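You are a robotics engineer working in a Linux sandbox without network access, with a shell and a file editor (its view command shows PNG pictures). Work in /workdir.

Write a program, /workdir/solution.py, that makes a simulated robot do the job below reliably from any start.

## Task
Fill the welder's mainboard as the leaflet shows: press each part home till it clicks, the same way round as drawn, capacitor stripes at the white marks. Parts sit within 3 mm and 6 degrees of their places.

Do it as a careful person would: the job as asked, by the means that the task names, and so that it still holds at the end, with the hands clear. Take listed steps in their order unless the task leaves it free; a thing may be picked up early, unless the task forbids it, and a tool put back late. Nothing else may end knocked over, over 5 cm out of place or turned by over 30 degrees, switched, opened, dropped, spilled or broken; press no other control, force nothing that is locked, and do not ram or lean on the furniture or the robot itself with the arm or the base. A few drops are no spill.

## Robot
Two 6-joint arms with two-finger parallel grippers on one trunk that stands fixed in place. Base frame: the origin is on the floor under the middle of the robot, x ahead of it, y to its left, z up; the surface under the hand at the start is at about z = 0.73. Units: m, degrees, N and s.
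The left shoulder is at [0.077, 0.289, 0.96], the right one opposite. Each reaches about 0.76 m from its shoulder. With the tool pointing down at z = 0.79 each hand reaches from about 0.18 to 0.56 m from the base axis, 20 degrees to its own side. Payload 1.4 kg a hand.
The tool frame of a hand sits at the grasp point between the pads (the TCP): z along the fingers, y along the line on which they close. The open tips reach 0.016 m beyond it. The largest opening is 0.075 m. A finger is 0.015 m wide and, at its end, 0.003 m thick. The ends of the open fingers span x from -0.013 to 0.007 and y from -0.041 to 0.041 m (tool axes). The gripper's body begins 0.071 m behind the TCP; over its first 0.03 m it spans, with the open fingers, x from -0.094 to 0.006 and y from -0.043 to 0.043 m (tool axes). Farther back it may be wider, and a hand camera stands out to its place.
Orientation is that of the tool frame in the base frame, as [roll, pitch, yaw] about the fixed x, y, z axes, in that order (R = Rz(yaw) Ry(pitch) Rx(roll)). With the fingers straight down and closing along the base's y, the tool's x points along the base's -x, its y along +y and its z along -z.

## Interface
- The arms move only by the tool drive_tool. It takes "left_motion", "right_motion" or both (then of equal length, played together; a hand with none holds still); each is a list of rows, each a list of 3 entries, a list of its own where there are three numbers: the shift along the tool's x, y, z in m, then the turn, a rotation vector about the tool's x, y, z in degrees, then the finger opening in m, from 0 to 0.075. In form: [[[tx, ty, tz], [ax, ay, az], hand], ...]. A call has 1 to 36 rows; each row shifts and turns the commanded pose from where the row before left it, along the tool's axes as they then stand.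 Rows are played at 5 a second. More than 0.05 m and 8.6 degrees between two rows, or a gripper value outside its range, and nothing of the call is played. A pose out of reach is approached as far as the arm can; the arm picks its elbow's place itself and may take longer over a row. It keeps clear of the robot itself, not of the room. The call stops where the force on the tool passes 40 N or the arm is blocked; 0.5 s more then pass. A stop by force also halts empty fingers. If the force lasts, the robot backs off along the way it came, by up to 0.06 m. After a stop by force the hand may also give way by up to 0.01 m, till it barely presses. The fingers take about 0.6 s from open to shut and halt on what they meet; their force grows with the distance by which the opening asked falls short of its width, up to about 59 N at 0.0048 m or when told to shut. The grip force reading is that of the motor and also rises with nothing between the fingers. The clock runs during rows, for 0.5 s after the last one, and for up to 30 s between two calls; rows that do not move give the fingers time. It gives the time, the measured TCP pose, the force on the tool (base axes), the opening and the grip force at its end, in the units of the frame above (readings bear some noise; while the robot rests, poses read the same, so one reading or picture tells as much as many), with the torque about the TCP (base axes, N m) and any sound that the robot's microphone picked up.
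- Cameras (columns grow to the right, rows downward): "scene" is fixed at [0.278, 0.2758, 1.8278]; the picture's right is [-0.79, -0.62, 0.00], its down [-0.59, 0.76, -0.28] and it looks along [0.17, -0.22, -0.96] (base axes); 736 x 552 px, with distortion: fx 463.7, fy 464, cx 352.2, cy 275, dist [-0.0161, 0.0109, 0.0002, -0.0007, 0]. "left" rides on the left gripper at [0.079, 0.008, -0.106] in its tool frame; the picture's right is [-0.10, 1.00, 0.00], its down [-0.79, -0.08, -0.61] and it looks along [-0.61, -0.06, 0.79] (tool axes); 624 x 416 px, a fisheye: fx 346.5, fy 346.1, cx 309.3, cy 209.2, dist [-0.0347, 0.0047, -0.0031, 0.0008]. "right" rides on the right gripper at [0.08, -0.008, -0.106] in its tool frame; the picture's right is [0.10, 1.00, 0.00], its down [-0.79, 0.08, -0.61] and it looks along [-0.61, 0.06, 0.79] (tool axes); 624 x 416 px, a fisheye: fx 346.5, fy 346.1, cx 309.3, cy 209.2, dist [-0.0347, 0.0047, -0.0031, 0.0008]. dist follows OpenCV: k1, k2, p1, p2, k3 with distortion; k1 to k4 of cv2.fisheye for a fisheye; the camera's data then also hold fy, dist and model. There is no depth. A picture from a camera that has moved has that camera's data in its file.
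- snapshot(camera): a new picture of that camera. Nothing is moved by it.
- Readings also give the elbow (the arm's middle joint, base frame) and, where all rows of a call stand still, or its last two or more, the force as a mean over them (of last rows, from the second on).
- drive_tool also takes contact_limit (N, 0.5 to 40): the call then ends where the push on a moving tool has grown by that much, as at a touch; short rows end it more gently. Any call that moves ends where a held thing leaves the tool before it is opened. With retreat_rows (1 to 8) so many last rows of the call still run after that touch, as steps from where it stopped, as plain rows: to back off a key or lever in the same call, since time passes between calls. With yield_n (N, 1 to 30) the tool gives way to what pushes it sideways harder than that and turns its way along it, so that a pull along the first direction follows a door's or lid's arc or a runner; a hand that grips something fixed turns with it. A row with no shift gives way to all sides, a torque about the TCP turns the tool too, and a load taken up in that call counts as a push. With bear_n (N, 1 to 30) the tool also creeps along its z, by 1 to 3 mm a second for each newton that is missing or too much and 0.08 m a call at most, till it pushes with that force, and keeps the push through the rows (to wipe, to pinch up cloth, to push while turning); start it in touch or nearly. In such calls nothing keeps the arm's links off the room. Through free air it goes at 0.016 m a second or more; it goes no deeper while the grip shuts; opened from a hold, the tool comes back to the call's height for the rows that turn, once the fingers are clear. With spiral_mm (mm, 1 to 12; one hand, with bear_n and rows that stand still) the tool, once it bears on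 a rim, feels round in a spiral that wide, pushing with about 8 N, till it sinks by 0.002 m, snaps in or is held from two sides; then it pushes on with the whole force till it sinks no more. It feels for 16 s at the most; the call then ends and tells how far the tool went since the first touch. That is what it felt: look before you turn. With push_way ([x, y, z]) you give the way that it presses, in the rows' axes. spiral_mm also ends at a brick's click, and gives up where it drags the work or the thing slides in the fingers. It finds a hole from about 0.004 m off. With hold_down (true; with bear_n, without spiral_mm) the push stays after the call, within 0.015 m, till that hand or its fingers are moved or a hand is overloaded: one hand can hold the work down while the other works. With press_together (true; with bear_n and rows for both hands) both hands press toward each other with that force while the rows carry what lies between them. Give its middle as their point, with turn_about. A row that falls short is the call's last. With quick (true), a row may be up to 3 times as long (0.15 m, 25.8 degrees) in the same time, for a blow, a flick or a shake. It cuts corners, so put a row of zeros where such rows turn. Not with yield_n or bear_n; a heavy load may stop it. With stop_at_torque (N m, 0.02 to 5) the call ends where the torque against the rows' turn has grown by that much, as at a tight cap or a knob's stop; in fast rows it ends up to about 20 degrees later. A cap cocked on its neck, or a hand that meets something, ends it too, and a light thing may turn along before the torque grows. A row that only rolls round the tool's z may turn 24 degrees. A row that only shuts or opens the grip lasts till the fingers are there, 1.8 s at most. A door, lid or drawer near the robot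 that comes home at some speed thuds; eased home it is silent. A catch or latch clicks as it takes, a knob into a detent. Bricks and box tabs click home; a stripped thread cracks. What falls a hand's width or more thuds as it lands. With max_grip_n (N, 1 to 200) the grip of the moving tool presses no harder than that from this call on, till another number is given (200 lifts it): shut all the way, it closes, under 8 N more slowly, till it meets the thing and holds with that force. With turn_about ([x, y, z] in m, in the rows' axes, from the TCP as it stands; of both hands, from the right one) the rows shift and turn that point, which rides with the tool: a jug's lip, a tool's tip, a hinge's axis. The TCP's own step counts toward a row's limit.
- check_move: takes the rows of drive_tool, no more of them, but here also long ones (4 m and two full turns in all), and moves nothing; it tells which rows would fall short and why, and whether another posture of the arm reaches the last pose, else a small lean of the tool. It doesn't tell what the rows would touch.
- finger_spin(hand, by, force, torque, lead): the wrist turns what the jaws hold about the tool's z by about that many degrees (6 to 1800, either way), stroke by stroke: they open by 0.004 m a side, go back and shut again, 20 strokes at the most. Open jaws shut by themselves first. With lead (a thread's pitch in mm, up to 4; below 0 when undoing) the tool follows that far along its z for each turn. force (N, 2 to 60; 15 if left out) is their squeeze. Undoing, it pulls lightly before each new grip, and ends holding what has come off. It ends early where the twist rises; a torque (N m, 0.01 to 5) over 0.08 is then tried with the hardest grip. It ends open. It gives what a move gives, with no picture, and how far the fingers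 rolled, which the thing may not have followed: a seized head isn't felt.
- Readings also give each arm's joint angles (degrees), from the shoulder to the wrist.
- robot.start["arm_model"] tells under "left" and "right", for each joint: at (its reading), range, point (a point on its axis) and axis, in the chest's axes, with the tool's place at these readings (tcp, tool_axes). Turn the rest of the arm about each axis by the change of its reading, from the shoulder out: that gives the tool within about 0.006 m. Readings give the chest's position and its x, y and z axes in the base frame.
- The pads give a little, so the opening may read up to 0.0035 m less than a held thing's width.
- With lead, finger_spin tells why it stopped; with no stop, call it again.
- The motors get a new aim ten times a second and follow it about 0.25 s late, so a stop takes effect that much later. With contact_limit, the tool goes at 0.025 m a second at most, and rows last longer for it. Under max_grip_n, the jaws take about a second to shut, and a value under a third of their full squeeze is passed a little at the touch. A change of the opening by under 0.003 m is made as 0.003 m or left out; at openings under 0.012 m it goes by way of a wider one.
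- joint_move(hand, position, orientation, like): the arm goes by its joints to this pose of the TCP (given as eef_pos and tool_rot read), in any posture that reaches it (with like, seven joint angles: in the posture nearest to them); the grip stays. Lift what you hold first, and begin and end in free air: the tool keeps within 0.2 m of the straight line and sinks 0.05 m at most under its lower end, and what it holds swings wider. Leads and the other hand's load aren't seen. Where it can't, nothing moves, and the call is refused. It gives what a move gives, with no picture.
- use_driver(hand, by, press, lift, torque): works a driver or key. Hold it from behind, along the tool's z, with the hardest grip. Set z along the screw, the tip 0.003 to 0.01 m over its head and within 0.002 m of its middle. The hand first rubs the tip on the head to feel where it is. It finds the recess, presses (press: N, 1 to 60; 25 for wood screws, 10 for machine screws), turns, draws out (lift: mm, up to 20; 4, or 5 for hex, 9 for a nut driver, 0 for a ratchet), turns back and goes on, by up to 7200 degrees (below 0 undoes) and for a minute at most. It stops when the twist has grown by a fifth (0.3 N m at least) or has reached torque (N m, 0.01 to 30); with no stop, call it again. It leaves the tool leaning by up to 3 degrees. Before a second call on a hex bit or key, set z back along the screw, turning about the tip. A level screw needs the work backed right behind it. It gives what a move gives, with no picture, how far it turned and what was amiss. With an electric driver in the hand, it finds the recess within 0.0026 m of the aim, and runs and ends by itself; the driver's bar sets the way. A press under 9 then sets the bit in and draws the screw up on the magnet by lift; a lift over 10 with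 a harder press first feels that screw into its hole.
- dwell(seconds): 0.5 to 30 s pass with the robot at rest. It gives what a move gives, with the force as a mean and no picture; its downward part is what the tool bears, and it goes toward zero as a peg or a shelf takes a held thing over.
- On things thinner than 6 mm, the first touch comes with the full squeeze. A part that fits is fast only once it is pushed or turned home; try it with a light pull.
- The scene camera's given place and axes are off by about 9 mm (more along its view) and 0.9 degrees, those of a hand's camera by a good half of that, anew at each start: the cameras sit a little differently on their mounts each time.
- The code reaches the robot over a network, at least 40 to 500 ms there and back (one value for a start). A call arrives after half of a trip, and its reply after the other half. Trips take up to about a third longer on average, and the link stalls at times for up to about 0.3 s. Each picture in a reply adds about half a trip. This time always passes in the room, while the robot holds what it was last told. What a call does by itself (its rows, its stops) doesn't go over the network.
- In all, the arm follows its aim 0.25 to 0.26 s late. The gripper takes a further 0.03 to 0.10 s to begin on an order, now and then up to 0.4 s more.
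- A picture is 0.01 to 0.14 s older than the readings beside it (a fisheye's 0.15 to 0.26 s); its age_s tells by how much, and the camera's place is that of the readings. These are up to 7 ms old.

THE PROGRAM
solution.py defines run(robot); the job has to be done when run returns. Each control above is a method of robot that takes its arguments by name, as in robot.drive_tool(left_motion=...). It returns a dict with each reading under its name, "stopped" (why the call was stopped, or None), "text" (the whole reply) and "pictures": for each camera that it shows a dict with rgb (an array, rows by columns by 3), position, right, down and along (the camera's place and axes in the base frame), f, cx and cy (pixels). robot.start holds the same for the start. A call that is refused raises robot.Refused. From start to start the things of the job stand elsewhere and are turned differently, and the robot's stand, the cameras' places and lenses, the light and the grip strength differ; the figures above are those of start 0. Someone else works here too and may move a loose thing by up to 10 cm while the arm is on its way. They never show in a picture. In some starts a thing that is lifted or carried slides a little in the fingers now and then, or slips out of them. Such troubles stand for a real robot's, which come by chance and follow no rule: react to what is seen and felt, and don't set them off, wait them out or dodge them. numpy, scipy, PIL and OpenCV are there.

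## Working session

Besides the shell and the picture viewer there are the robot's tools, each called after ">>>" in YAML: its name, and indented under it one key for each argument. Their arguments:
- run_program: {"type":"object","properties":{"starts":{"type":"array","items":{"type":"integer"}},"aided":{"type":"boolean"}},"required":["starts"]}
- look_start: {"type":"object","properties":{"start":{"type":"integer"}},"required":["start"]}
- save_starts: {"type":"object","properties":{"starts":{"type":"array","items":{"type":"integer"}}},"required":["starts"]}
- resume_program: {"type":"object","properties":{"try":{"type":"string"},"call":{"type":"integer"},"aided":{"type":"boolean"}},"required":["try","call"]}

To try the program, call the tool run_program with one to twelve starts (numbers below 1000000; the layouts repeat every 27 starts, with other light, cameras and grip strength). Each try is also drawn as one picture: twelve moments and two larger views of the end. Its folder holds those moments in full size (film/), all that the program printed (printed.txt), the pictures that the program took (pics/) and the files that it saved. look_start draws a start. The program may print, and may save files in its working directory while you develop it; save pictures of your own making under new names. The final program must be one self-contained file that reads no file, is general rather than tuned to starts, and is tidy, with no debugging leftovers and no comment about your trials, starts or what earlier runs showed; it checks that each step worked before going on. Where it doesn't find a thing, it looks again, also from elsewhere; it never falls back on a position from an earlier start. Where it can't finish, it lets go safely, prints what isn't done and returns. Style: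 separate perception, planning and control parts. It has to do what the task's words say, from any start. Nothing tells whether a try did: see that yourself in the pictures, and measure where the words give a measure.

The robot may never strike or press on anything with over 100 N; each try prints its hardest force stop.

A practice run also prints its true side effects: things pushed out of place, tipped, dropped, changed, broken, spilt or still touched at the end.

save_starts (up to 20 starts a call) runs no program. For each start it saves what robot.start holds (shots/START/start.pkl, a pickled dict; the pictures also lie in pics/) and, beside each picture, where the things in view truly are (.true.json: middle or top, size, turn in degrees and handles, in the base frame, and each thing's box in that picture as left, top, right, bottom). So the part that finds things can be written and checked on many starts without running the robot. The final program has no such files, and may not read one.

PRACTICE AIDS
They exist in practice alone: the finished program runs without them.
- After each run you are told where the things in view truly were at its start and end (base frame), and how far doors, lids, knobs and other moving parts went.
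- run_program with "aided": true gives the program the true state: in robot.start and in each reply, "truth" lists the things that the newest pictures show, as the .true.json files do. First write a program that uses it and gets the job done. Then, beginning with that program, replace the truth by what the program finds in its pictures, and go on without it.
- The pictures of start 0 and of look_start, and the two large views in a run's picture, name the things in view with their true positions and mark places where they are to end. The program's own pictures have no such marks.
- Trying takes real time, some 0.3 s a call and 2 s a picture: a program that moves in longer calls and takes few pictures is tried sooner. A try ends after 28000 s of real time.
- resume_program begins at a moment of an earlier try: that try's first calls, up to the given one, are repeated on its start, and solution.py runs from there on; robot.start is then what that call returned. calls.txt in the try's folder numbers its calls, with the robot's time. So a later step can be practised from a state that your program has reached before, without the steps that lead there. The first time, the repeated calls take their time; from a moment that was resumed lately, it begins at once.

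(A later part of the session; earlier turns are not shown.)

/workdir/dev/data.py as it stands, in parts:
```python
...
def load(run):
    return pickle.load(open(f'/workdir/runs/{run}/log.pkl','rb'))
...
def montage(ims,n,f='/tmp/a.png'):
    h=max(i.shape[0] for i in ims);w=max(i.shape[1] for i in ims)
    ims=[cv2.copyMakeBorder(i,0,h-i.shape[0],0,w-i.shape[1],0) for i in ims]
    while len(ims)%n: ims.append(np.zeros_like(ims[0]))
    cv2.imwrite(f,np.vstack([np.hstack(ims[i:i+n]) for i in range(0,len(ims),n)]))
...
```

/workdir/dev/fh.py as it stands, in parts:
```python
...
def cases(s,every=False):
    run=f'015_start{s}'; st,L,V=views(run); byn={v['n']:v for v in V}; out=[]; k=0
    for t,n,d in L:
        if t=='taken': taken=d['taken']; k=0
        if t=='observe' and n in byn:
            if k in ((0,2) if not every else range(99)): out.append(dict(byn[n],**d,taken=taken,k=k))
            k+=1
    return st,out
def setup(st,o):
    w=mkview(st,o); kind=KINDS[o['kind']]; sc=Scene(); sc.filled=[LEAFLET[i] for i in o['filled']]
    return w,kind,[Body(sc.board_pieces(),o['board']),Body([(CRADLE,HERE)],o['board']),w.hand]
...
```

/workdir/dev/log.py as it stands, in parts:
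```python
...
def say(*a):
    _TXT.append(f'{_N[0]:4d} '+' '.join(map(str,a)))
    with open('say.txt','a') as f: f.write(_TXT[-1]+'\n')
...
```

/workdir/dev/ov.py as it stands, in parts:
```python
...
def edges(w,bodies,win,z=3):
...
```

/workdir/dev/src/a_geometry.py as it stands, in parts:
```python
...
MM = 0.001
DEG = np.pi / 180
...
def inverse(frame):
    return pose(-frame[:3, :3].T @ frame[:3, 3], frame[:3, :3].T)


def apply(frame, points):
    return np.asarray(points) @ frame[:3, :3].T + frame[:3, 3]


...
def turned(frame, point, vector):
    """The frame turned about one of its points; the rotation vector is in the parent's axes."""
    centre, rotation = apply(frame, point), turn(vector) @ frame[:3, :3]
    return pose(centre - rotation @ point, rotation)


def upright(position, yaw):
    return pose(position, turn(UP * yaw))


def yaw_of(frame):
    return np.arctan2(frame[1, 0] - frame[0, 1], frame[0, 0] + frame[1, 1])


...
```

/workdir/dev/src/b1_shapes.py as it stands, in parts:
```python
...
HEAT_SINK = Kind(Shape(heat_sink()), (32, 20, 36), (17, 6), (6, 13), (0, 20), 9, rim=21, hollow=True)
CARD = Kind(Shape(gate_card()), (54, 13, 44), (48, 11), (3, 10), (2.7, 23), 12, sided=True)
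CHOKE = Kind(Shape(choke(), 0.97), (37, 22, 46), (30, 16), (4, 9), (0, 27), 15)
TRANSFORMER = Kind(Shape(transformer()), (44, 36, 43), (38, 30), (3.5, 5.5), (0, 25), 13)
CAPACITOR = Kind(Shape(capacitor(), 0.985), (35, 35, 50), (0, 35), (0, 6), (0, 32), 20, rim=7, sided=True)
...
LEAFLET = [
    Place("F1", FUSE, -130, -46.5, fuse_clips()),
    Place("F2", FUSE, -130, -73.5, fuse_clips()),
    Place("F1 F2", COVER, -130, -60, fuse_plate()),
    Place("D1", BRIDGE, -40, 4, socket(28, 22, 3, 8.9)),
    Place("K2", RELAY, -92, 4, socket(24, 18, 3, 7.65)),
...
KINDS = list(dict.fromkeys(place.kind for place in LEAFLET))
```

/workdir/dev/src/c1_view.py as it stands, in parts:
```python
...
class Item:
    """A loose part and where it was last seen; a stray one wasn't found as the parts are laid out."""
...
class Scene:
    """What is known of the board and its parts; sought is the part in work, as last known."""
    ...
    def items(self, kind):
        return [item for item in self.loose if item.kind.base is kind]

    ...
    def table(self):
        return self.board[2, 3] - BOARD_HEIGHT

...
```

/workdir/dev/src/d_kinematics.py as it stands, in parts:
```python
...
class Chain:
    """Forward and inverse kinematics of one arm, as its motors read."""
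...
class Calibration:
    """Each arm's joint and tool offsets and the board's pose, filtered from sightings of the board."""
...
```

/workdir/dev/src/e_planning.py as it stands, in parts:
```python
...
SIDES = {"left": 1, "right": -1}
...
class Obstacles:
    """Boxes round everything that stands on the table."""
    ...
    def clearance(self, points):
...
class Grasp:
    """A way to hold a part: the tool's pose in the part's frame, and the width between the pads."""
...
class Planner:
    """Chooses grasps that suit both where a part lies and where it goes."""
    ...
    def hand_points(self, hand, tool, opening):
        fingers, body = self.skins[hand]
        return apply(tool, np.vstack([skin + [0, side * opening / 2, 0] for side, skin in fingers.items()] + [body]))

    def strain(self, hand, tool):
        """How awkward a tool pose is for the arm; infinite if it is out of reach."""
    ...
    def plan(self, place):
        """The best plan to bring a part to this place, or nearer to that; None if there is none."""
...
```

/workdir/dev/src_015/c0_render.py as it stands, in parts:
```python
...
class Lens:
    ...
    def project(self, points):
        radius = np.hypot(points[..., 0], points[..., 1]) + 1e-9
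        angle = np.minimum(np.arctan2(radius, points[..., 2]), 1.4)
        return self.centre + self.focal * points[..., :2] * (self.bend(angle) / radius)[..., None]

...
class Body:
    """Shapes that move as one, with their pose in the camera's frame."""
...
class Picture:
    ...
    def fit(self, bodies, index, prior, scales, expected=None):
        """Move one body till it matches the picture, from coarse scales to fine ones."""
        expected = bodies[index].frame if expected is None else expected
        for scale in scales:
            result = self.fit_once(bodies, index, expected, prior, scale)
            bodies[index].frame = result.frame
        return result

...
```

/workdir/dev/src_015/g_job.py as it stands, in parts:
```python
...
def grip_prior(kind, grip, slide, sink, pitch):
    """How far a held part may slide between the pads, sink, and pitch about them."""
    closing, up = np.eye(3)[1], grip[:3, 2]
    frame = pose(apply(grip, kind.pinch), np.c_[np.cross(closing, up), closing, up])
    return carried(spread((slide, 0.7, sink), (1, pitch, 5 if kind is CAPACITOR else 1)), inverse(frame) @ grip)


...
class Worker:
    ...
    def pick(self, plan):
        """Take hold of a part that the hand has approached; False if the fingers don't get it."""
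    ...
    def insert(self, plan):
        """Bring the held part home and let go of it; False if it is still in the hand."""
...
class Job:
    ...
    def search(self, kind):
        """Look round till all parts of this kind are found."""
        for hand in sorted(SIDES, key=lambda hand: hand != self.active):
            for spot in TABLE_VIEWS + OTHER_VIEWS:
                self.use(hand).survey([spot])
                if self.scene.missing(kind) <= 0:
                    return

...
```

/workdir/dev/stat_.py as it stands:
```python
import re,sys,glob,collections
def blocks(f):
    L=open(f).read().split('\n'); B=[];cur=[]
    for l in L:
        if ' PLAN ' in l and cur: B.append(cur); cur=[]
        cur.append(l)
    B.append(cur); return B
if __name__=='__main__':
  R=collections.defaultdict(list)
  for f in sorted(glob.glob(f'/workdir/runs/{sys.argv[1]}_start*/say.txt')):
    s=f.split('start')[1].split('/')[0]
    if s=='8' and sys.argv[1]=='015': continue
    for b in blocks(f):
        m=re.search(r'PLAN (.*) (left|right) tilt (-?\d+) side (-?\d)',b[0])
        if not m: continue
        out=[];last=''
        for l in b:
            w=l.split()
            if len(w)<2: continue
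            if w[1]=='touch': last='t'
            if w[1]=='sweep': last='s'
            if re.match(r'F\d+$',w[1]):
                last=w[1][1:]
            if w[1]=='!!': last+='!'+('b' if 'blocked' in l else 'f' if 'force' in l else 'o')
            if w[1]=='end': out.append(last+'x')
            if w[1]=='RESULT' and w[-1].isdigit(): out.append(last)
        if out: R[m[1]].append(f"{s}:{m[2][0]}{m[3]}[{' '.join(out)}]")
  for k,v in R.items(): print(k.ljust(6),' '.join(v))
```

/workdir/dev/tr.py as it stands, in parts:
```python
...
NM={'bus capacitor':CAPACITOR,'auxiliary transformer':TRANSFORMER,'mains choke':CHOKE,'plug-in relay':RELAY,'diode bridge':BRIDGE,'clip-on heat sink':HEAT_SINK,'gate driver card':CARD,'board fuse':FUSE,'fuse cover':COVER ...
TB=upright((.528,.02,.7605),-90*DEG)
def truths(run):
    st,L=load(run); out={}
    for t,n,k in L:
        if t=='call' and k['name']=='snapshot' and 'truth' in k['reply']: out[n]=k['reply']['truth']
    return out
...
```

```bash
cd /workdir/dev; cat > /tmp/q.py <<'E'
import pickle,numpy as np,collections
np.set_printoptions(precision=2,suppress=True,linewidth=220)
R=pickle.load(open('/tmp/fh.pkl','rb')); K=collections.defaultdict(list)
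for s,n,k,a,b,sunk,pit in R:
    bs=max(sunk,key=lambda f:f[0]); bp=max(pit,key=lambda f:f[0])
    K[k].append((a[0],b[0],bs[0]-max(a[0],b[0]),bp[0]-max(a[0],b[0]),b[1][2]*1e3))
    if max(bs[0],bp[0])>b[0]+.05 or b[0]<.6 and k!='fuse': print(s,n,k.ljust(12),f'coarse {a[0]:.2f} {a[1][2]*1e3:5.1f} fine {b[0]:.2f} {b[1][2]*1e3:5.1f} | sunk {bs[0]:.2f} {bs[1][2]*1e3:5.1f} | pitch {bp[0]:.2f} y{bp[1][1]*1e3:5.1f} z{bp[1][2]*1e3:5.1f} {np.degrees(bp[1][3]):.0f}')
for k,v in K.items(): v=np.array(v); print(k.ljust(12),len(v),np.percentile(v,10,axis=0),np.median(v,0),np.percentile(v,90,axis=0))
E
python3 /tmp/q.py
```

```text
5 41 fuse         coarse 0.69   1.3 fine 0.69   1.3 | sunk 0.58 -15.8 | pitch 0.74 y -1.0 z  0.9 -20
5 69 fuse         coarse 0.65   1.2 fine 0.65   1.2 | sunk 0.58 -10.5 | pitch 0.73 y -0.9 z  0.9 -16
5 73 fuse         coarse 0.69   1.1 fine 0.69   1.1 | sunk 0.64 -13.1 | pitch 0.75 y -1.3 z  0.8 -24
5 98 cover        coarse 0.77   0.0 fine 0.77   0.0 | sunk 0.77  -0.3 | pitch 0.88 y  0.6 z  0.1 3
5 147 relay        coarse 0.69   2.6 fine 0.71   1.1 | sunk 0.69 -24.9 | pitch 0.90 y -2.0 z  1.4 -4
5 151 relay        coarse 0.74   1.5 fine 0.73   1.1 | sunk 0.74   0.5 | pitch 0.90 y -2.1 z  1.6 -4
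5 176 relay        coarse 0.76   2.5 fine 0.71   0.8 | sunk 0.62 -25.3 | pitch 0.93 y -2.4 z  1.3 -5
5 180 relay        coarse 0.71   0.6 fine 0.71   0.6 | sunk 0.71   0.6 | pitch 0.92 y -2.5 z  1.3 -5
5 237 terminal_2   coarse 0.83   0.1 fine 0.82   0.1 | sunk 0.78  -0.2 | pitch 0.89 y -2.0 z  0.6 -5
5 262 snubber      coarse 0.59   0.9 fine 0.57   0.6 | sunk 0.40 -13.9 | pitch 0.85 y -0.7 z -0.3 -7
5 266 snubber      coarse 0.46   1.6 fine 0.46   1.5 | sunk 0.43 -15.9 | pitch 0.86 y -0.8 z -0.1 -7
5 434 heat_sink    coarse 0.53   0.8 fine 0.55   0.7 | sunk 0.87  -3.4 | pitch 0.85 y -1.1 z -3.0 0
5 438 heat_sink    coarse 0.62   0.9 fine 0.62   1.0 | sunk 0.79  -3.4 | pitch 0.68 y-11.8 z  4.0 -23
5 517 choke        coarse 0.74   0.9 fine 0.74   0.9 | sunk 0.40 -13.7 | pitch 0.79 y -3.3 z  2.4 3
5 591 choke        coarse 0.73  -0.2 fine 0.73  -0.2 | sunk 0.43  -2.3 | pitch 0.80 y -3.5 z  1.7 2
6 65 fuse         coarse 0.69   0.4 fine 0.69   0.4 | sunk 0.61  -0.4 | pitch 0.78 y -0.7 z -0.5 -16
6 69 fuse         coarse 0.66  -0.1 fine 0.66  -0.1 | sunk 0.75 -15.2 | pitch 0.73 y  0.2 z -1.8 -18
6 94 fuse         coarse 0.64   0.7 fine 0.64   0.7 | sunk 0.65 -13.6 | pitch 0.71 y -1.5 z  0.7 -18
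6 98 fuse         coarse 0.71   0.5 fine 0.71   0.5 | sunk 0.64 -13.1 | pitch 0.77 y  0.9 z -0.8 -9
6 119 cover        coarse 0.75   0.7 fine 0.75   0.7 | sunk 0.76   0.1 | pitch 0.81 y -0.5 z  0.7 2
6 172 relay        coarse 0.69   0.6 fine 0.70   0.6 | sunk 0.59  -9.5 | pitch 0.87 y -4.1 z  2.3 -5
6 176 relay        coarse 0.77   0.8 fine 0.77   0.8 | sunk 0.76   0.7 | pitch 0.92 y -4.0 z  2.3 -5
6 200 relay        coarse 0.72   1.1 fine 0.72   1.1 | sunk 0.62 -25.0 | pitch 0.90 y -2.5 z  1.7 -5
6 204 relay        coarse 0.72   0.8 fine 0.72   0.8 | sunk 0.50  -1.2 | pitch 0.92 y -2.3 z  1.4 -5
6 284 snubber      coarse 0.68  -0.2 fine 0.68  -0.2 | sunk 0.76  -0.9 | pitch 0.85 y  0.6 z -1.2 -8
6 288 snubber      coarse 0.55   0.7 fine 0.57   0.7 | sunk 0.46  -6.1 | pitch 0.84 y -0.5 z -0.0 -5
7 40 fuse         coarse 0.69   0.1 fine 0.69   0.1 | sunk 0.67  -0.2 | pitch 0.76 y  0.3 z -1.1 -15
7 44 fuse         coarse 0.60  -0.2 fine 0.60  -0.2 | sunk 0.84 -20.3 | pitch 0.65 y  1.2 z -1.7 -11
7 165 relay        coarse 0.74   0.7 fine 0.73   0.7 | sunk 0.63 -25.0 | pitch 0.89 y -2.1 z  1.0 -6
7 169 relay        coarse 0.75   0.8 fine 0.75   0.8 | sunk 0.62  -0.7 | pitch 0.91 y -2.5 z  1.5 -5
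7 196 relay        coarse 0.79   0.3 fine 0.79   0.3 | sunk 0.55 -25.4 | pitch 0.91 y -2.9 z  1.4 -6
7 200 relay        coarse 0.73   0.5 fine 0.74   0.5 | sunk 0.73   0.5 | pitch 0.92 y -2.9 z  1.4 -5
7 254 terminal_2   coarse 0.82   0.5 fine 0.82   0.5 | sunk 0.71  -1.2 | pitch 0.88 y -2.3 z  0.8 -8
7 531 capacitor    coarse 0.44  -0.3 fine 0.40   0.1 | sunk 0.91 -22.5 | pitch 0.42 y -6.7 z  0.9 -15
7 535 capacitor    coarse 0.52  -3.4 fine 0.48  -1.1 | sunk 0.87 -22.1 | pitch 0.54 y -1.7 z -0.8 5
10 42 fuse         coarse 0.70   0.7 fine 0.71   0.7 | sunk 0.65 -19.1 | pitch 0.78 y -1.7 z  1.0 -18
10 46 fuse         coarse 0.62   0.4 fine 0.61   0.4 | sunk 0.79 -16.4 | pitch 0.69 y  1.0 z -1.3 -15
10 65 fuse         coarse 0.61   1.5 fine 0.61   1.5 | sunk 0.73 -18.7 | pitch 0.68 y  0.3 z  0.5 -12
10 69 fuse         coarse 0.57   2.1 fine 0.58   2.1 | sunk 0.69 -21.8 | pitch 0.63 y -3.2 z  3.6 -23
10 111 cover        coarse 0.69   0.8 fine 0.68   0.8 | sunk 0.67  -0.2 | pitch 0.74 y -0.2 z  1.1 3
10 167 relay        coarse 0.71   0.3 fine 0.71   0.2 | sunk 0.52 -13.8 | pitch 0.90 y -2.5 z  1.0 -5
10 171 relay        coarse 0.71   0.6 fine 0.71   0.6 | sunk 0.72   0.6 | pitch 0.91 y -2.7 z  1.3 -5
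10 236 terminal_4   coarse 0.82   0.6 fine 0.82   0.6 | sunk 0.39 -15.4 | pitch 0.88 y -1.0 z  0.3 -4
10 293 snubber      coarse 0.80   0.7 fine 0.80   0.7 | sunk 0.26 -14.0 | pitch 0.86 y -2.4 z  1.0 -8
10 297 snubber      coarse 0.74   0.8 fine 0.75   0.7 | sunk 0.56 -16.1 | pitch 0.82 y -2.3 z  1.2 -7
10 577 choke        coarse 0.74   0.1 fine 0.73   0.1 | sunk 0.42 -14.1 | pitch 0.82 y -4.1 z  2.2 1
11 70 fuse         coarse 0.72   1.3 fine 0.72   1.3 | sunk 0.63 -16.6 | pitch 0.78 y -0.6 z  1.2 -9
11 74 fuse         coarse 0.45   1.1 fine 0.45   1.1 | sunk 0.56 -21.6 | pitch 0.53 y  3.8 z  0.5 28
11 123 fuse         coarse 0.65   1.2 fine 0.65   1.2 | sunk 0.42  -7.6 | pitch 0.76 y -1.6 z  1.5 -18
11 127 fuse         coarse 0.62   1.1 fine 0.61   1.1 | sunk 0.66 -12.9 | pitch 0.73 y  0.1 z  0.3 -12
11 150 cover        coarse 0.79   0.4 fine 0.79   0.4 | sunk 0.77  -0.1 | pitch 0.86 y  0.6 z  0.6 3
11 209 relay        coarse 0.68   1.3 fine 0.68   1.3 | sunk 0.64 -24.7 | pitch 0.89 y -2.9 z  2.2 -4
11 213 relay        coarse 0.68   1.2 fine 0.68   1.2 | sunk 0.73   0.9 | pitch 0.87 y -3.0 z  2.5 -4
11 237 relay        coarse 0.70   0.5 fine 0.70   0.5 | sunk 0.51  -9.1 | pitch 0.89 y -2.2 z  1.2 -5
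11 241 relay        coarse 0.63   0.7 fine 0.63   0.7 | sunk 0.46 -14.0 | pitch 0.87 y -2.1 z  1.2 -5
11 273 terminal_4   coarse 0.80   0.9 fine 0.80   0.9 | sunk 0.52 -12.7 | pitch 0.86 y -1.7 z  0.7 -4
11 347 terminal_4   coarse 0.82   0.8 fine 0.82   0.7 | sunk 0.42  -5.1 | pitch 0.88 y -2.4 z  1.2 -4
11 592 choke        coarse 0.57   1.4 fine 0.59   1.0 | sunk 0.29 -13.4 | pitch 0.59 y -4.1 z  2.0 -3
11 648 transformer  coarse 0.88  -5.3 fine 0.58  -0.9 | sunk 0.88  -5.3 | pitch 0.61 y  4.5 z  0.7 7
11 652 transformer  coarse 0.73  -5.9 fine 0.51  -1.5 | sunk 0.72  -5.9 | pitch 0.50 y  3.9 z -0.9 5
12 41 fuse         coarse 0.54   0.2 fine 0.53   0.2 | sunk 0.44  -5.7 | pitch 0.69 y -0.9 z -0.8 -21
12 45 fuse         coarse 0.60  -0.1 fine 0.60  -0.1 | sunk 0.32 -16.9 | pitch 0.68 y -0.1 z -1.4 -19
12 97 cover        coarse 0.78   0.3 fine 0.78   0.3 | sunk 0.78  -0.0 | pitch 0.85 y  0.6 z  0.5 2
12 101 cover        coarse 0.85   0.3 fine 0.85   0.3 | sunk 0.84  -0.0 | pitch 0.90 y  0.7 z  0.5 3
12 151 relay        coarse 0.81   0.3 fine 0.81   0.3 | sunk 0.58 -25.4 | pitch 0.90 y -1.9 z  0.7 -4
12 155 relay        coarse 0.79   0.3 fine 0.79   0.2 | sunk 0.78   0.2 | pitch 0.90 y -1.9 z  0.7 -4
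12 179 relay        coarse 0.73   0.2 fine 0.72   0.2 | sunk 0.47  -3.6 | pitch 0.91 y -2.0 z  0.4 -5
12 183 relay        coarse 0.72  -0.2 fine 0.72  -0.2 | sunk 0.73  -0.2 | pitch 0.88 y -1.6 z  0.0 -5
12 602 transformer  coarse 0.67   1.4 fine 0.69   1.4 | sunk 0.45 -19.3 | pitch 0.82 y -2.5 z  0.7 -5
12 606 transformer  coarse 0.56   1.6 fine 0.52   1.4 | sunk 0.61 -19.0 | pitch 0.71 y  0.3 z -0.5 1
12 667 capacitor    coarse 0.78   1.5 fine 0.78   1.4 | sunk 0.75  -3.8 | pitch 0.85 y -3.7 z  1.2 -2
14 49 fuse         coarse 0.68   0.4 fine 0.68   0.4 | sunk 0.59 -21.2 | pitch 0.76 y -1.7 z  0.6 -17
14 53 fuse         coarse 0.70   0.4 fine 0.70   0.4 | sunk 0.88 -19.2 | pitch 0.76 y -0.7 z -0.1 -19
14 72 fuse         coarse 0.78  -0.1 fine 0.78  -0.0 | sunk 0.35  -5.2 | pitch 0.85 y -2.2 z  0.7 -18
14 76 fuse         coarse 0.77  -0.5 fine 0.77  -0.5 | sunk 0.75  -0.5 | pitch 0.83 y -1.5 z -0.3 -17
14 96 cover        coarse 0.71   1.1 fine 0.71   1.1 | sunk 0.76   0.2 | pitch 0.87 y  0.7 z  1.1 3
14 100 cover        coarse 0.83   1.1 fine 0.83   1.1 | sunk 0.84   0.9 | pitch 0.89 y  0.6 z  1.0 2
14 152 relay        coarse 0.74   0.8 fine 0.72   0.8 | sunk 0.52 -10.3 | pitch 0.90 y -2.8 z  1.6 -5
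14 156 relay        coarse 0.76   0.7 fine 0.76   0.7 | sunk 0.76   0.6 | pitch 0.91 y -2.5 z  1.4 -5
14 181 relay        coarse 0.82   1.1 fine 0.82   1.1 | sunk 0.56 -23.8 | pitch 0.92 y -1.0 z  1.3 -5
14 185 relay        coarse 0.73   1.6 fine 0.72   1.6 | sunk 0.70 -23.7 | pitch 0.91 y -1.1 z  1.4 -5
14 238 terminal_2   coarse 0.87   1.1 fine 0.87   1.1 | sunk 0.56  -4.3 | pitch 0.93 y -1.2 z  0.8 -4
14 265 snubber      coarse 0.50   0.6 fine 0.49   0.6 | sunk 0.28  -7.5 | pitch 0.81 y -0.5 z -1.1 -8
14 269 snubber      coarse 0.50  -0.2 fine 0.53  -0.3 | sunk 0.41 -17.5 | pitch 0.82 y -1.6 z -0.8 -9
14 353 snubber      coarse 0.76   1.5 fine 0.76   1.4 | sunk 0.38 -12.3 | pitch 0.84 y  2.4 z  0.9 7
14 472 card         coarse 0.71   0.6 fine 0.72   0.6 | sunk 0.56 -14.6 | pitch 0.81 y  0.5 z -0.2 -1
14 503 card         coarse 0.70   1.7 fine 0.80   1.5 | sunk 0.66 -14.6 | pitch 0.87 y  0.6 z  0.8 0
14 593 choke        coarse 0.67   1.1 fine 0.67   1.1 | sunk 0.34 -15.1 | pitch 0.72 y -4.4 z  2.8 1
14 597 choke        coarse 0.51   2.0 fine 0.57   1.5 | sunk 0.37 -21.5 | pitch 0.55 y -0.3 z  2.9 8
15 40 fuse         coarse 0.65   0.3 fine 0.65   0.3 | sunk 0.49 -16.5 | pitch 0.75 y -1.4 z  0.4 -19
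15 44 fuse         coarse 0.62   0.1 fine 0.62   0.1 | sunk 0.68 -14.3 | pitch 0.67 y -0.5 z  0.2 -11
15 70 fuse         coarse 0.64   1.1 fine 0.64   1.1 | sunk 0.46  -5.3 | pitch 0.77 y -2.7 z  1.8 -27
15 74 fuse         coarse 0.69   0.9 fine 0.69   0.9 | sunk 0.57 -15.5 | pitch 0.77 y -1.6 z  0.7 -25
15 146 fuse         coarse 0.61  -0.3 fine 0.61  -0.3 | sunk 0.62  -0.4 | pitch 0.68 y -4.1 z  2.3 -20
15 172 cover        coarse 0.81   0.7 fine 0.81   0.7 | sunk 0.80   0.2 | pitch 0.88 y -0.6 z  1.0 2
15 224 relay        coarse 0.73   0.3 fine 0.73   0.3 | sunk 0.47 -10.0 | pitch 0.90 y -3.1 z  1.4 -5
15 228 relay        coarse 0.72   0.4 fine 0.74   0.4 | sunk 0.78   0.3 | pitch 0.86 y -3.3 z  1.5 -5
15 252 relay        coarse 0.65   0.6 fine 0.65   0.6 | sunk 0.56 -25.6 | pitch 0.87 y -3.5 z  1.8 -5
15 256 relay        coarse 0.68   0.5 fine 0.68   0.5 | sunk 0.69   0.4 | pitch 0.90 y -3.6 z  2.1 -5
fuse         34 [ 0.57  0.57 -0.19  0.04 -0.42] [ 0.65  0.65 -0.06  0.07  0.46] [0.72 0.72 0.12 0.1  1.48]
cover        16 [ 0.71  0.71 -0.02 -0.04  0.08] [ 0.79  0.79 -0.01  0.05  0.49] [0.83 0.83 0.02 0.09 1.  ]
bridge       16 [ 0.77  0.77 -0.52  0.01  0.45] [ 0.81  0.81 -0.36  0.03  0.71] [ 0.85  0.85 -0.29  0.04  1.04]
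relay        32 [ 0.68  0.68 -0.24  0.1   0.18] [ 0.73  0.72 -0.07  0.17  0.61] [0.81 0.81 0.01 0.21 1.13]
terminal_4   18 [ 0.82  0.82 -0.5   0.01  0.07] [ 0.86  0.86 -0.42  0.03  0.69] [ 0.88  0.88 -0.2   0.06  1.78]
terminal_2   16 [ 0.84  0.84 -0.51  0.    0.4 ] [ 0.87  0.87 -0.38  0.03  0.77] [ 0.92  0.92 -0.08  0.06  1.13]
snubber      40 [ 0.59  0.57 -0.53 -0.01 -0.39] [ 0.86  0.87 -0.01  0.01  0.24] [0.9  0.9  0.01 0.26 1.04]
heat_sink    30 [ 0.65  0.78 -0.45 -0.04 -0.02] [ 0.87  0.87 -0.31 -0.01  0.44] [ 0.92  0.92 -0.22  0.01  1.02]
card         32 [ 0.7   0.81 -0.47 -0.   -0.19] [ 0.9   0.9  -0.34  0.    0.2 ] [ 0.94  0.94 -0.11  0.02  0.99]
choke        14 [ 0.58  0.61 -0.36 -0.02  0.09] [ 0.7   0.7  -0.32  0.02  0.89] [ 0.77  0.77 -0.29  0.06  1.17]
capacitor    66 [ 0.87  0.87 -0.3  -0.01  0.08] [ 0.9   0.9  -0.21  0.01  1.07] [ 0.93  0.93 -0.11  0.02  1.99]
transformer  14 [ 0.69  0.54 -0.37 -0.18 -0.78] [ 0.84  0.8  -0.25 -0.   -0.16] [0.89 0.89 0.01 0.1  1.56]
```

```bash
cd /workdir/dev; cat > /tmp/q.py <<'E'
import sys; sys.path.insert(0,'/workdir/dev')
from fh import *
ims=[]
for s,n in ((5,266),(6,288),(14,269),(5,151),(6,176),(12,606),(14,597),(11,596),(5,73),(12,45)):
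    st,C=cases(s); o=[c for c in C if c['n']==n]
    if not o: continue
    o=o[0]; w,kind,others=setup(st,o); T=truths(f'015_start{s}')[n]
    def fitted(grip,leeway):
        b=[Body(kind.pieces,w.mount@grip)]+others
        return w.fit(b,0,grip_prior(kind,grip,*leeway),(2.5,1.5,1,1),w.mount@grip)
    a=fitted(o['taken'],(.2,3,.03)); p=max([fitted(turned(o['taken'],kind.pinch,[0,p*DEG,0]),(2,3,4)) for p in (-9,9)],key=lambda f:f.likeness)
    E=[TB@inverse(o['board'])@f.frame for f in (a,p)]; c=apply(E[0],kind.middle)
    t=[t for t in T if NM.get(t['name']) is kind and np.linalg.norm(t['centre']-c)<.02]
    print(s,n,kind.name,[(round(float(f.likeness),2),round(np.degrees(np.arccos(e[2,2])),1),((apply(e,kind.middle)-t[0]['centre'])*1e3).round(1) if t else 0) for f,e in zip((a,p),E)],t and t[0]['tilt'])
    if n in (266,151,597,73):
        c=np.clip(w.lens.project(apply(a.frame,kind.middle)).astype(int),70,w.lens.size-70); ims+=edges(w,[Body(kind.pieces,a.frame)]+others,np.r_[c-[75,65],c+[75,65]],3)
montage(ims,4)
E
python3 /tmp/q.py
```

```text
5 266 snubber [(0.46, np.float64(3.7), 0), (0.87, np.float64(10.1), 0)] []
6 288 snubber [(0.57, np.float64(4.9), array([-1.8, -0.1,  1.7])), (0.83, np.float64(11.1), array([ 0.5,  0.1, -0.1]))] 5
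14 269 snubber [(0.53, np.float64(5.0), 0), (0.85, np.float64(11.0), 0)] []
5 151 relay [(0.73, np.float64(6.3), array([-0.7,  0.7,  1.8])), (0.9, np.float64(8.9), array([-1.3,  0.8,  2.5]))] 6
6 176 relay [(0.77, np.float64(6.1), array([1. , 0.5, 0.3])), (0.92, np.float64(9.6), array([-0.5,  0.6,  1.7]))] 6
12 606 transformer [(0.52, np.float64(3.3), array([0.8, 0.8, 1.6])), (0.72, np.float64(3.0), array([ 1. ,  0.8, -0.2]))] 6
14 597 choke [(0.57, np.float64(10.1), array([ 3. ,  0.1, -0.3])), (0.59, np.float64(8.4), array([ 0.6, -0.1,  1. ]))] 10
5 73 fuse [(0.69, np.float64(0.4), array([-0.3, -0.2,  0.5])), (0.75, np.float64(15.9), array([ 0.4, -0.3, -0.4]))] 1
12 45 fuse [(0.6, np.float64(0.5), array([-0.3,  0. ,  0.4])), (0.59, np.float64(14.8), array([ 1.2, -0.2, -1.4]))] 1
```

View /tmp/a.png

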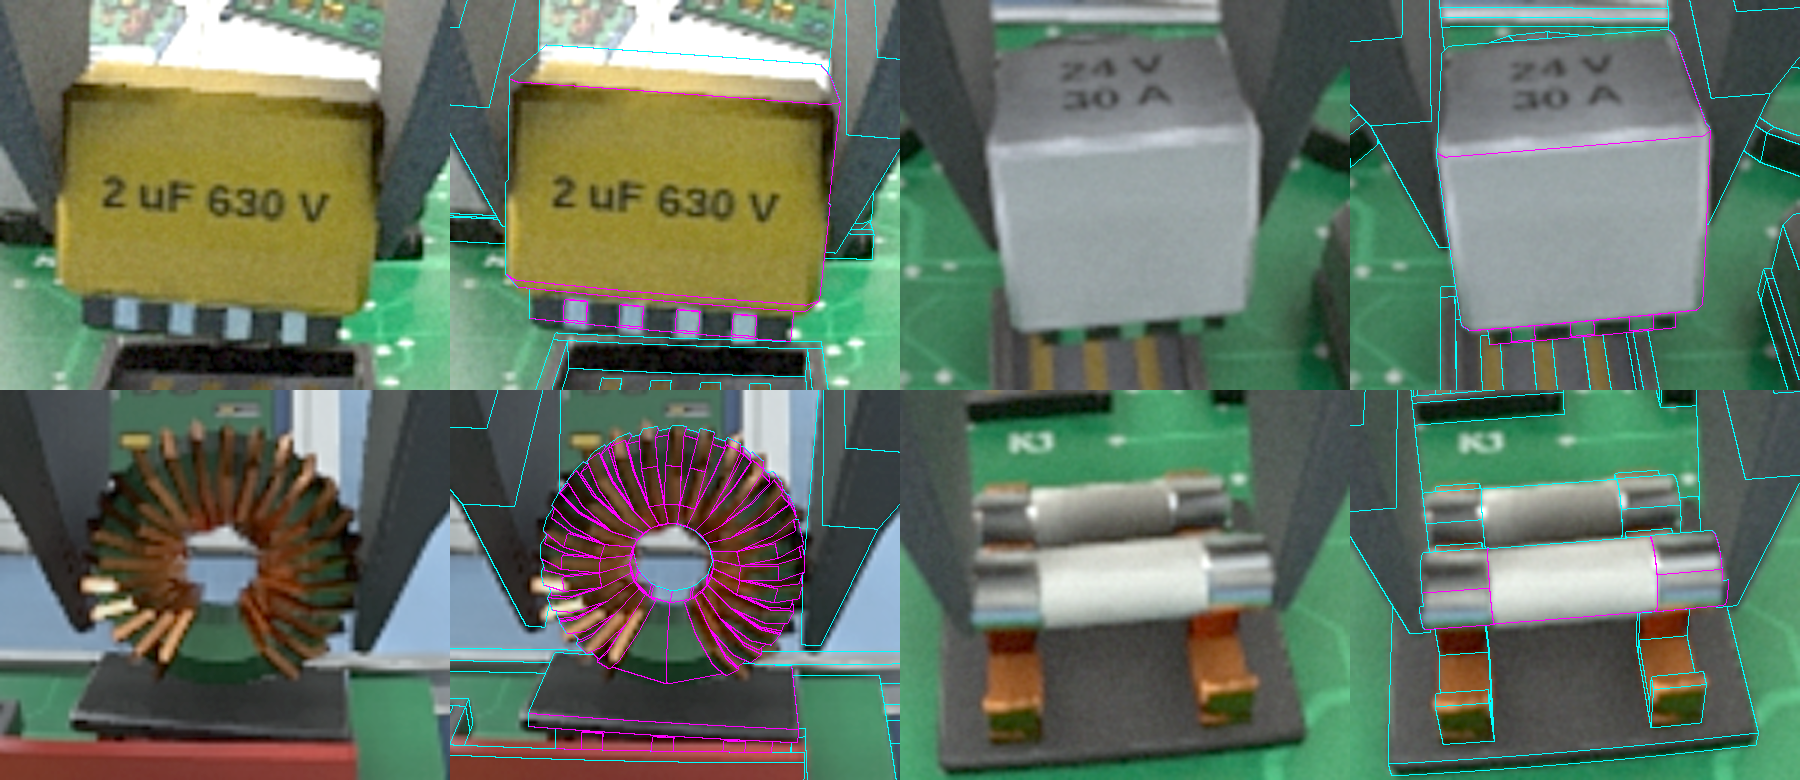

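```bash
cd /workdir/dev; cat > /tmp/q.py <<'E'
import sys,re,glob,collections,numpy as np; sys.path.insert(0,'/workdir/dev')
from stat_ import blocks
R=collections.defaultdict(list)
for f in sorted(glob.glob('/workdir/runs/015_start*/say.txt')):
    if 'start8' in f: continue
    for b in blocks(f):
        m=re.search(r'PLAN (.*) (left|right)',b[0])
        if m:
            for l in b:
                for x in re.findall(r' b(-?\d\.\d\d)',l): R[m[1]].append((float(x),f.split('start')[1][:2].strip('/')+':'+l.split()[0]))
for k,v in R.items(): v.sort(); print(k.ljust(6),len(v),v[len(v)//2][0],v[:4])
E
python3 /tmp/q.py
```

```text
F1     25 0.82 [(0.76, '16:63'), (0.77, '9:45'), (0.78, '12:45'), (0.78, '16:61')]
F2     43 0.79 [(0.75, '9:73'), (0.76, '15:112'), (0.76, '15:87'), (0.76, '16:91')]
F1 F2  33 0.8 [(0.76, '15:172'), (0.76, '15:178'), (0.76, '9:97'), (0.77, '12:107')]
D1     33 0.81 [(0.75, '12:134'), (0.78, '12:128'), (0.78, '16:146'), (0.78, '16:148')]
K2     33 0.78 [(0.6, '15:234'), (0.64, '14:162'), (0.73, '15:228'), (0.73, '9:158')]
K1     34 0.76 [(0.68, '10:206'), (0.69, '16:216'), (0.7, '14:190'), (0.7, '9:200')]
X1     57 0.79 [(0.7, '11:345'), (0.71, '11:305'), (0.71, '11:347'), (0.73, '11:273')]
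X2     33 0.78 [(0.74, '15:322'), (0.74, '16:273'), (0.75, '16:266'), (0.76, '11:382')]
C5     85 0.68 [(0.48, '10:344'), (0.51, '10:323'), (0.51, '5:276'), (0.51, '5:297')]
C6     37 0.71 [(0.61, '5:388'), (0.63, '5:382'), (0.64, '11:439'), (0.64, '13:366')]
Q1     43 0.65 [(0.37, '16:372'), (0.47, '16:385'), (0.49, '16:362'), (0.5, '16:356')]
Q2     34 0.64 [(0.59, '11:499'), (0.59, '5:444'), (0.61, '11:490'), (0.61, '13:426')]
G1     33 0.84 [(0.81, '14:472'), (0.81, '15:468'), (0.82, '12:387'), (0.82, '14:478')]
G2     58 0.7 [(0.62, '13:499'), (0.62, '14:557'), (0.63, '12:469'), (0.63, '14:540')]
L1     59 0.81 [(0.41, '5:531'), (0.48, '5:568'), (0.5, '5:549'), (0.55, '14:608')]
T1     35 0.74 [(0.52, '15:573'), (0.55, '16:571'), (0.55, '9:628'), (0.59, '14:686')]
C4     82 0.76 [(0.08, '7:547'), (0.11, '7:557'), (0.12, '7:543'), (0.14, '15:667')]
C3     61 0.73 [(0.09, '7:715'), (0.1, '7:714'), (0.16, '12:788'), (0.21, '12:710')]
C2     33 0.8 [(0.73, '7:772'), (0.75, '10:754'), (0.75, '14:790'), (0.75, '7:766')]
C1     27 0.88 [(0.83, '9:755'), (0.85, '9:748'), (0.86, '11:784'), (0.86, '14:812')]
```

```bash
cd /workdir/dev; cat > /tmp/q.py <<'E'
import sys; sys.path.insert(0,'/workdir/dev')
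from tr import *
st,L=load('015_start15'); lay=[k for t,n,k in L if t=='layout'][0]
sc=Scene(); sc.board=lay['board']; sc.filled=LEAFLET[:11]; print(sc.board[:3,3])
sc.loose=[Item(KINDS[k],f) for k,f in lay['loose'] if KINDS[k] in (CARD,CHOKE,TRANSFORMER,CAPACITOR)]
it=Item(HEAT_SINK,upright((.596,-.221,sc.table()),-124*DEG)); sc.loose.append(it)
for i in sc.loose: print(i.kind.name,i.frame[:3,3].round(3),round(yaw_of(i.frame)/DEG))
P=Planner(Calibration({h:Chain(st,h) for h in SIDES}),sc)
p=P.plan(LEAFLET[11]); print(p and (p.cost,p.place,p.pick.cost))
ob=Obstacles(sc,[it])
for hd in (0,90,180,270):
  for tips in (9*MM,25*MM):
    r=[]
    for tilt in (-30,-20,-10,0,10,20,30,40,45,50):
        g=Grasp(HEAT_SINK,hd*DEG,tilt*DEG,tips); T=it.frame@g.tool
        s=P.strain('right',T); r.append(f'{tilt}:'+('-' if s==np.inf else f"{s:.0f}/{ob.clearance(P.hand_points('right',T,g.width))*1e3:.0f}"))
    print(hd,tips,' '.join(r))
E
python3 /tmp/q.py
```

```text
[0.53 0.04 0.76]
choke [ 0.63 -0.19  0.72] -96
card [ 0.64 -0.25  0.72] -123
transformer [ 0.56 -0.14  0.72] -73
transformer [ 0.55 -0.22  0.73] -73
card [ 0.63 -0.34  0.73] -123
choke [ 0.62 -0.26  0.72] -101
card [ 0.43 -0.27  0.73] -96
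capacitor [0.55 0.42 0.73] -113
capacitor [0.62 0.3  0.73] -60
capacitor [0.62 0.38 0.73] -67
capacitor [0.51 0.48 0.73] -116
heat_sink [ 0.6  -0.22  0.73] -124
None
0 0.009000000000000001 -30:- -20:- -10:- 0:- 10:- 20:- 30:- 40:- 45:- 50:-
0 0.025 -30:- -20:- -10:- 0:- 10:- 20:- 30:- 40:- 45:- 50:-
90 0.009000000000000001 -30:- -20:- -10:- 0:- 10:- 20:1/-2 30:0/-4 40:0/-6 45:0/-8 50:0/-10
90 0.025 -30:- -20:- -10:- 0:- 10:- 20:1/2 30:0/1 40:0/-1 45:0/-1 50:0/-5
180 0.009000000000000001 -30:- -20:- -10:- 0:- 10:- 20:2/1 30:0/-2 40:0/-5 45:0/-6 50:0/-7
180 0.025 -30:- -20:- -10:- 0:- 10:- 20:2/6 30:0/3 40:0/1 45:0/-0 50:0/-1
270 0.009000000000000001 -30:- -20:- -10:- 0:- 10:- 20:- 30:- 40:- 45:- 50:-
270 0.025 -30:- -20:- -10:- 0:- 10:- 20:- 30:- 40:- 45:- 50:-
```

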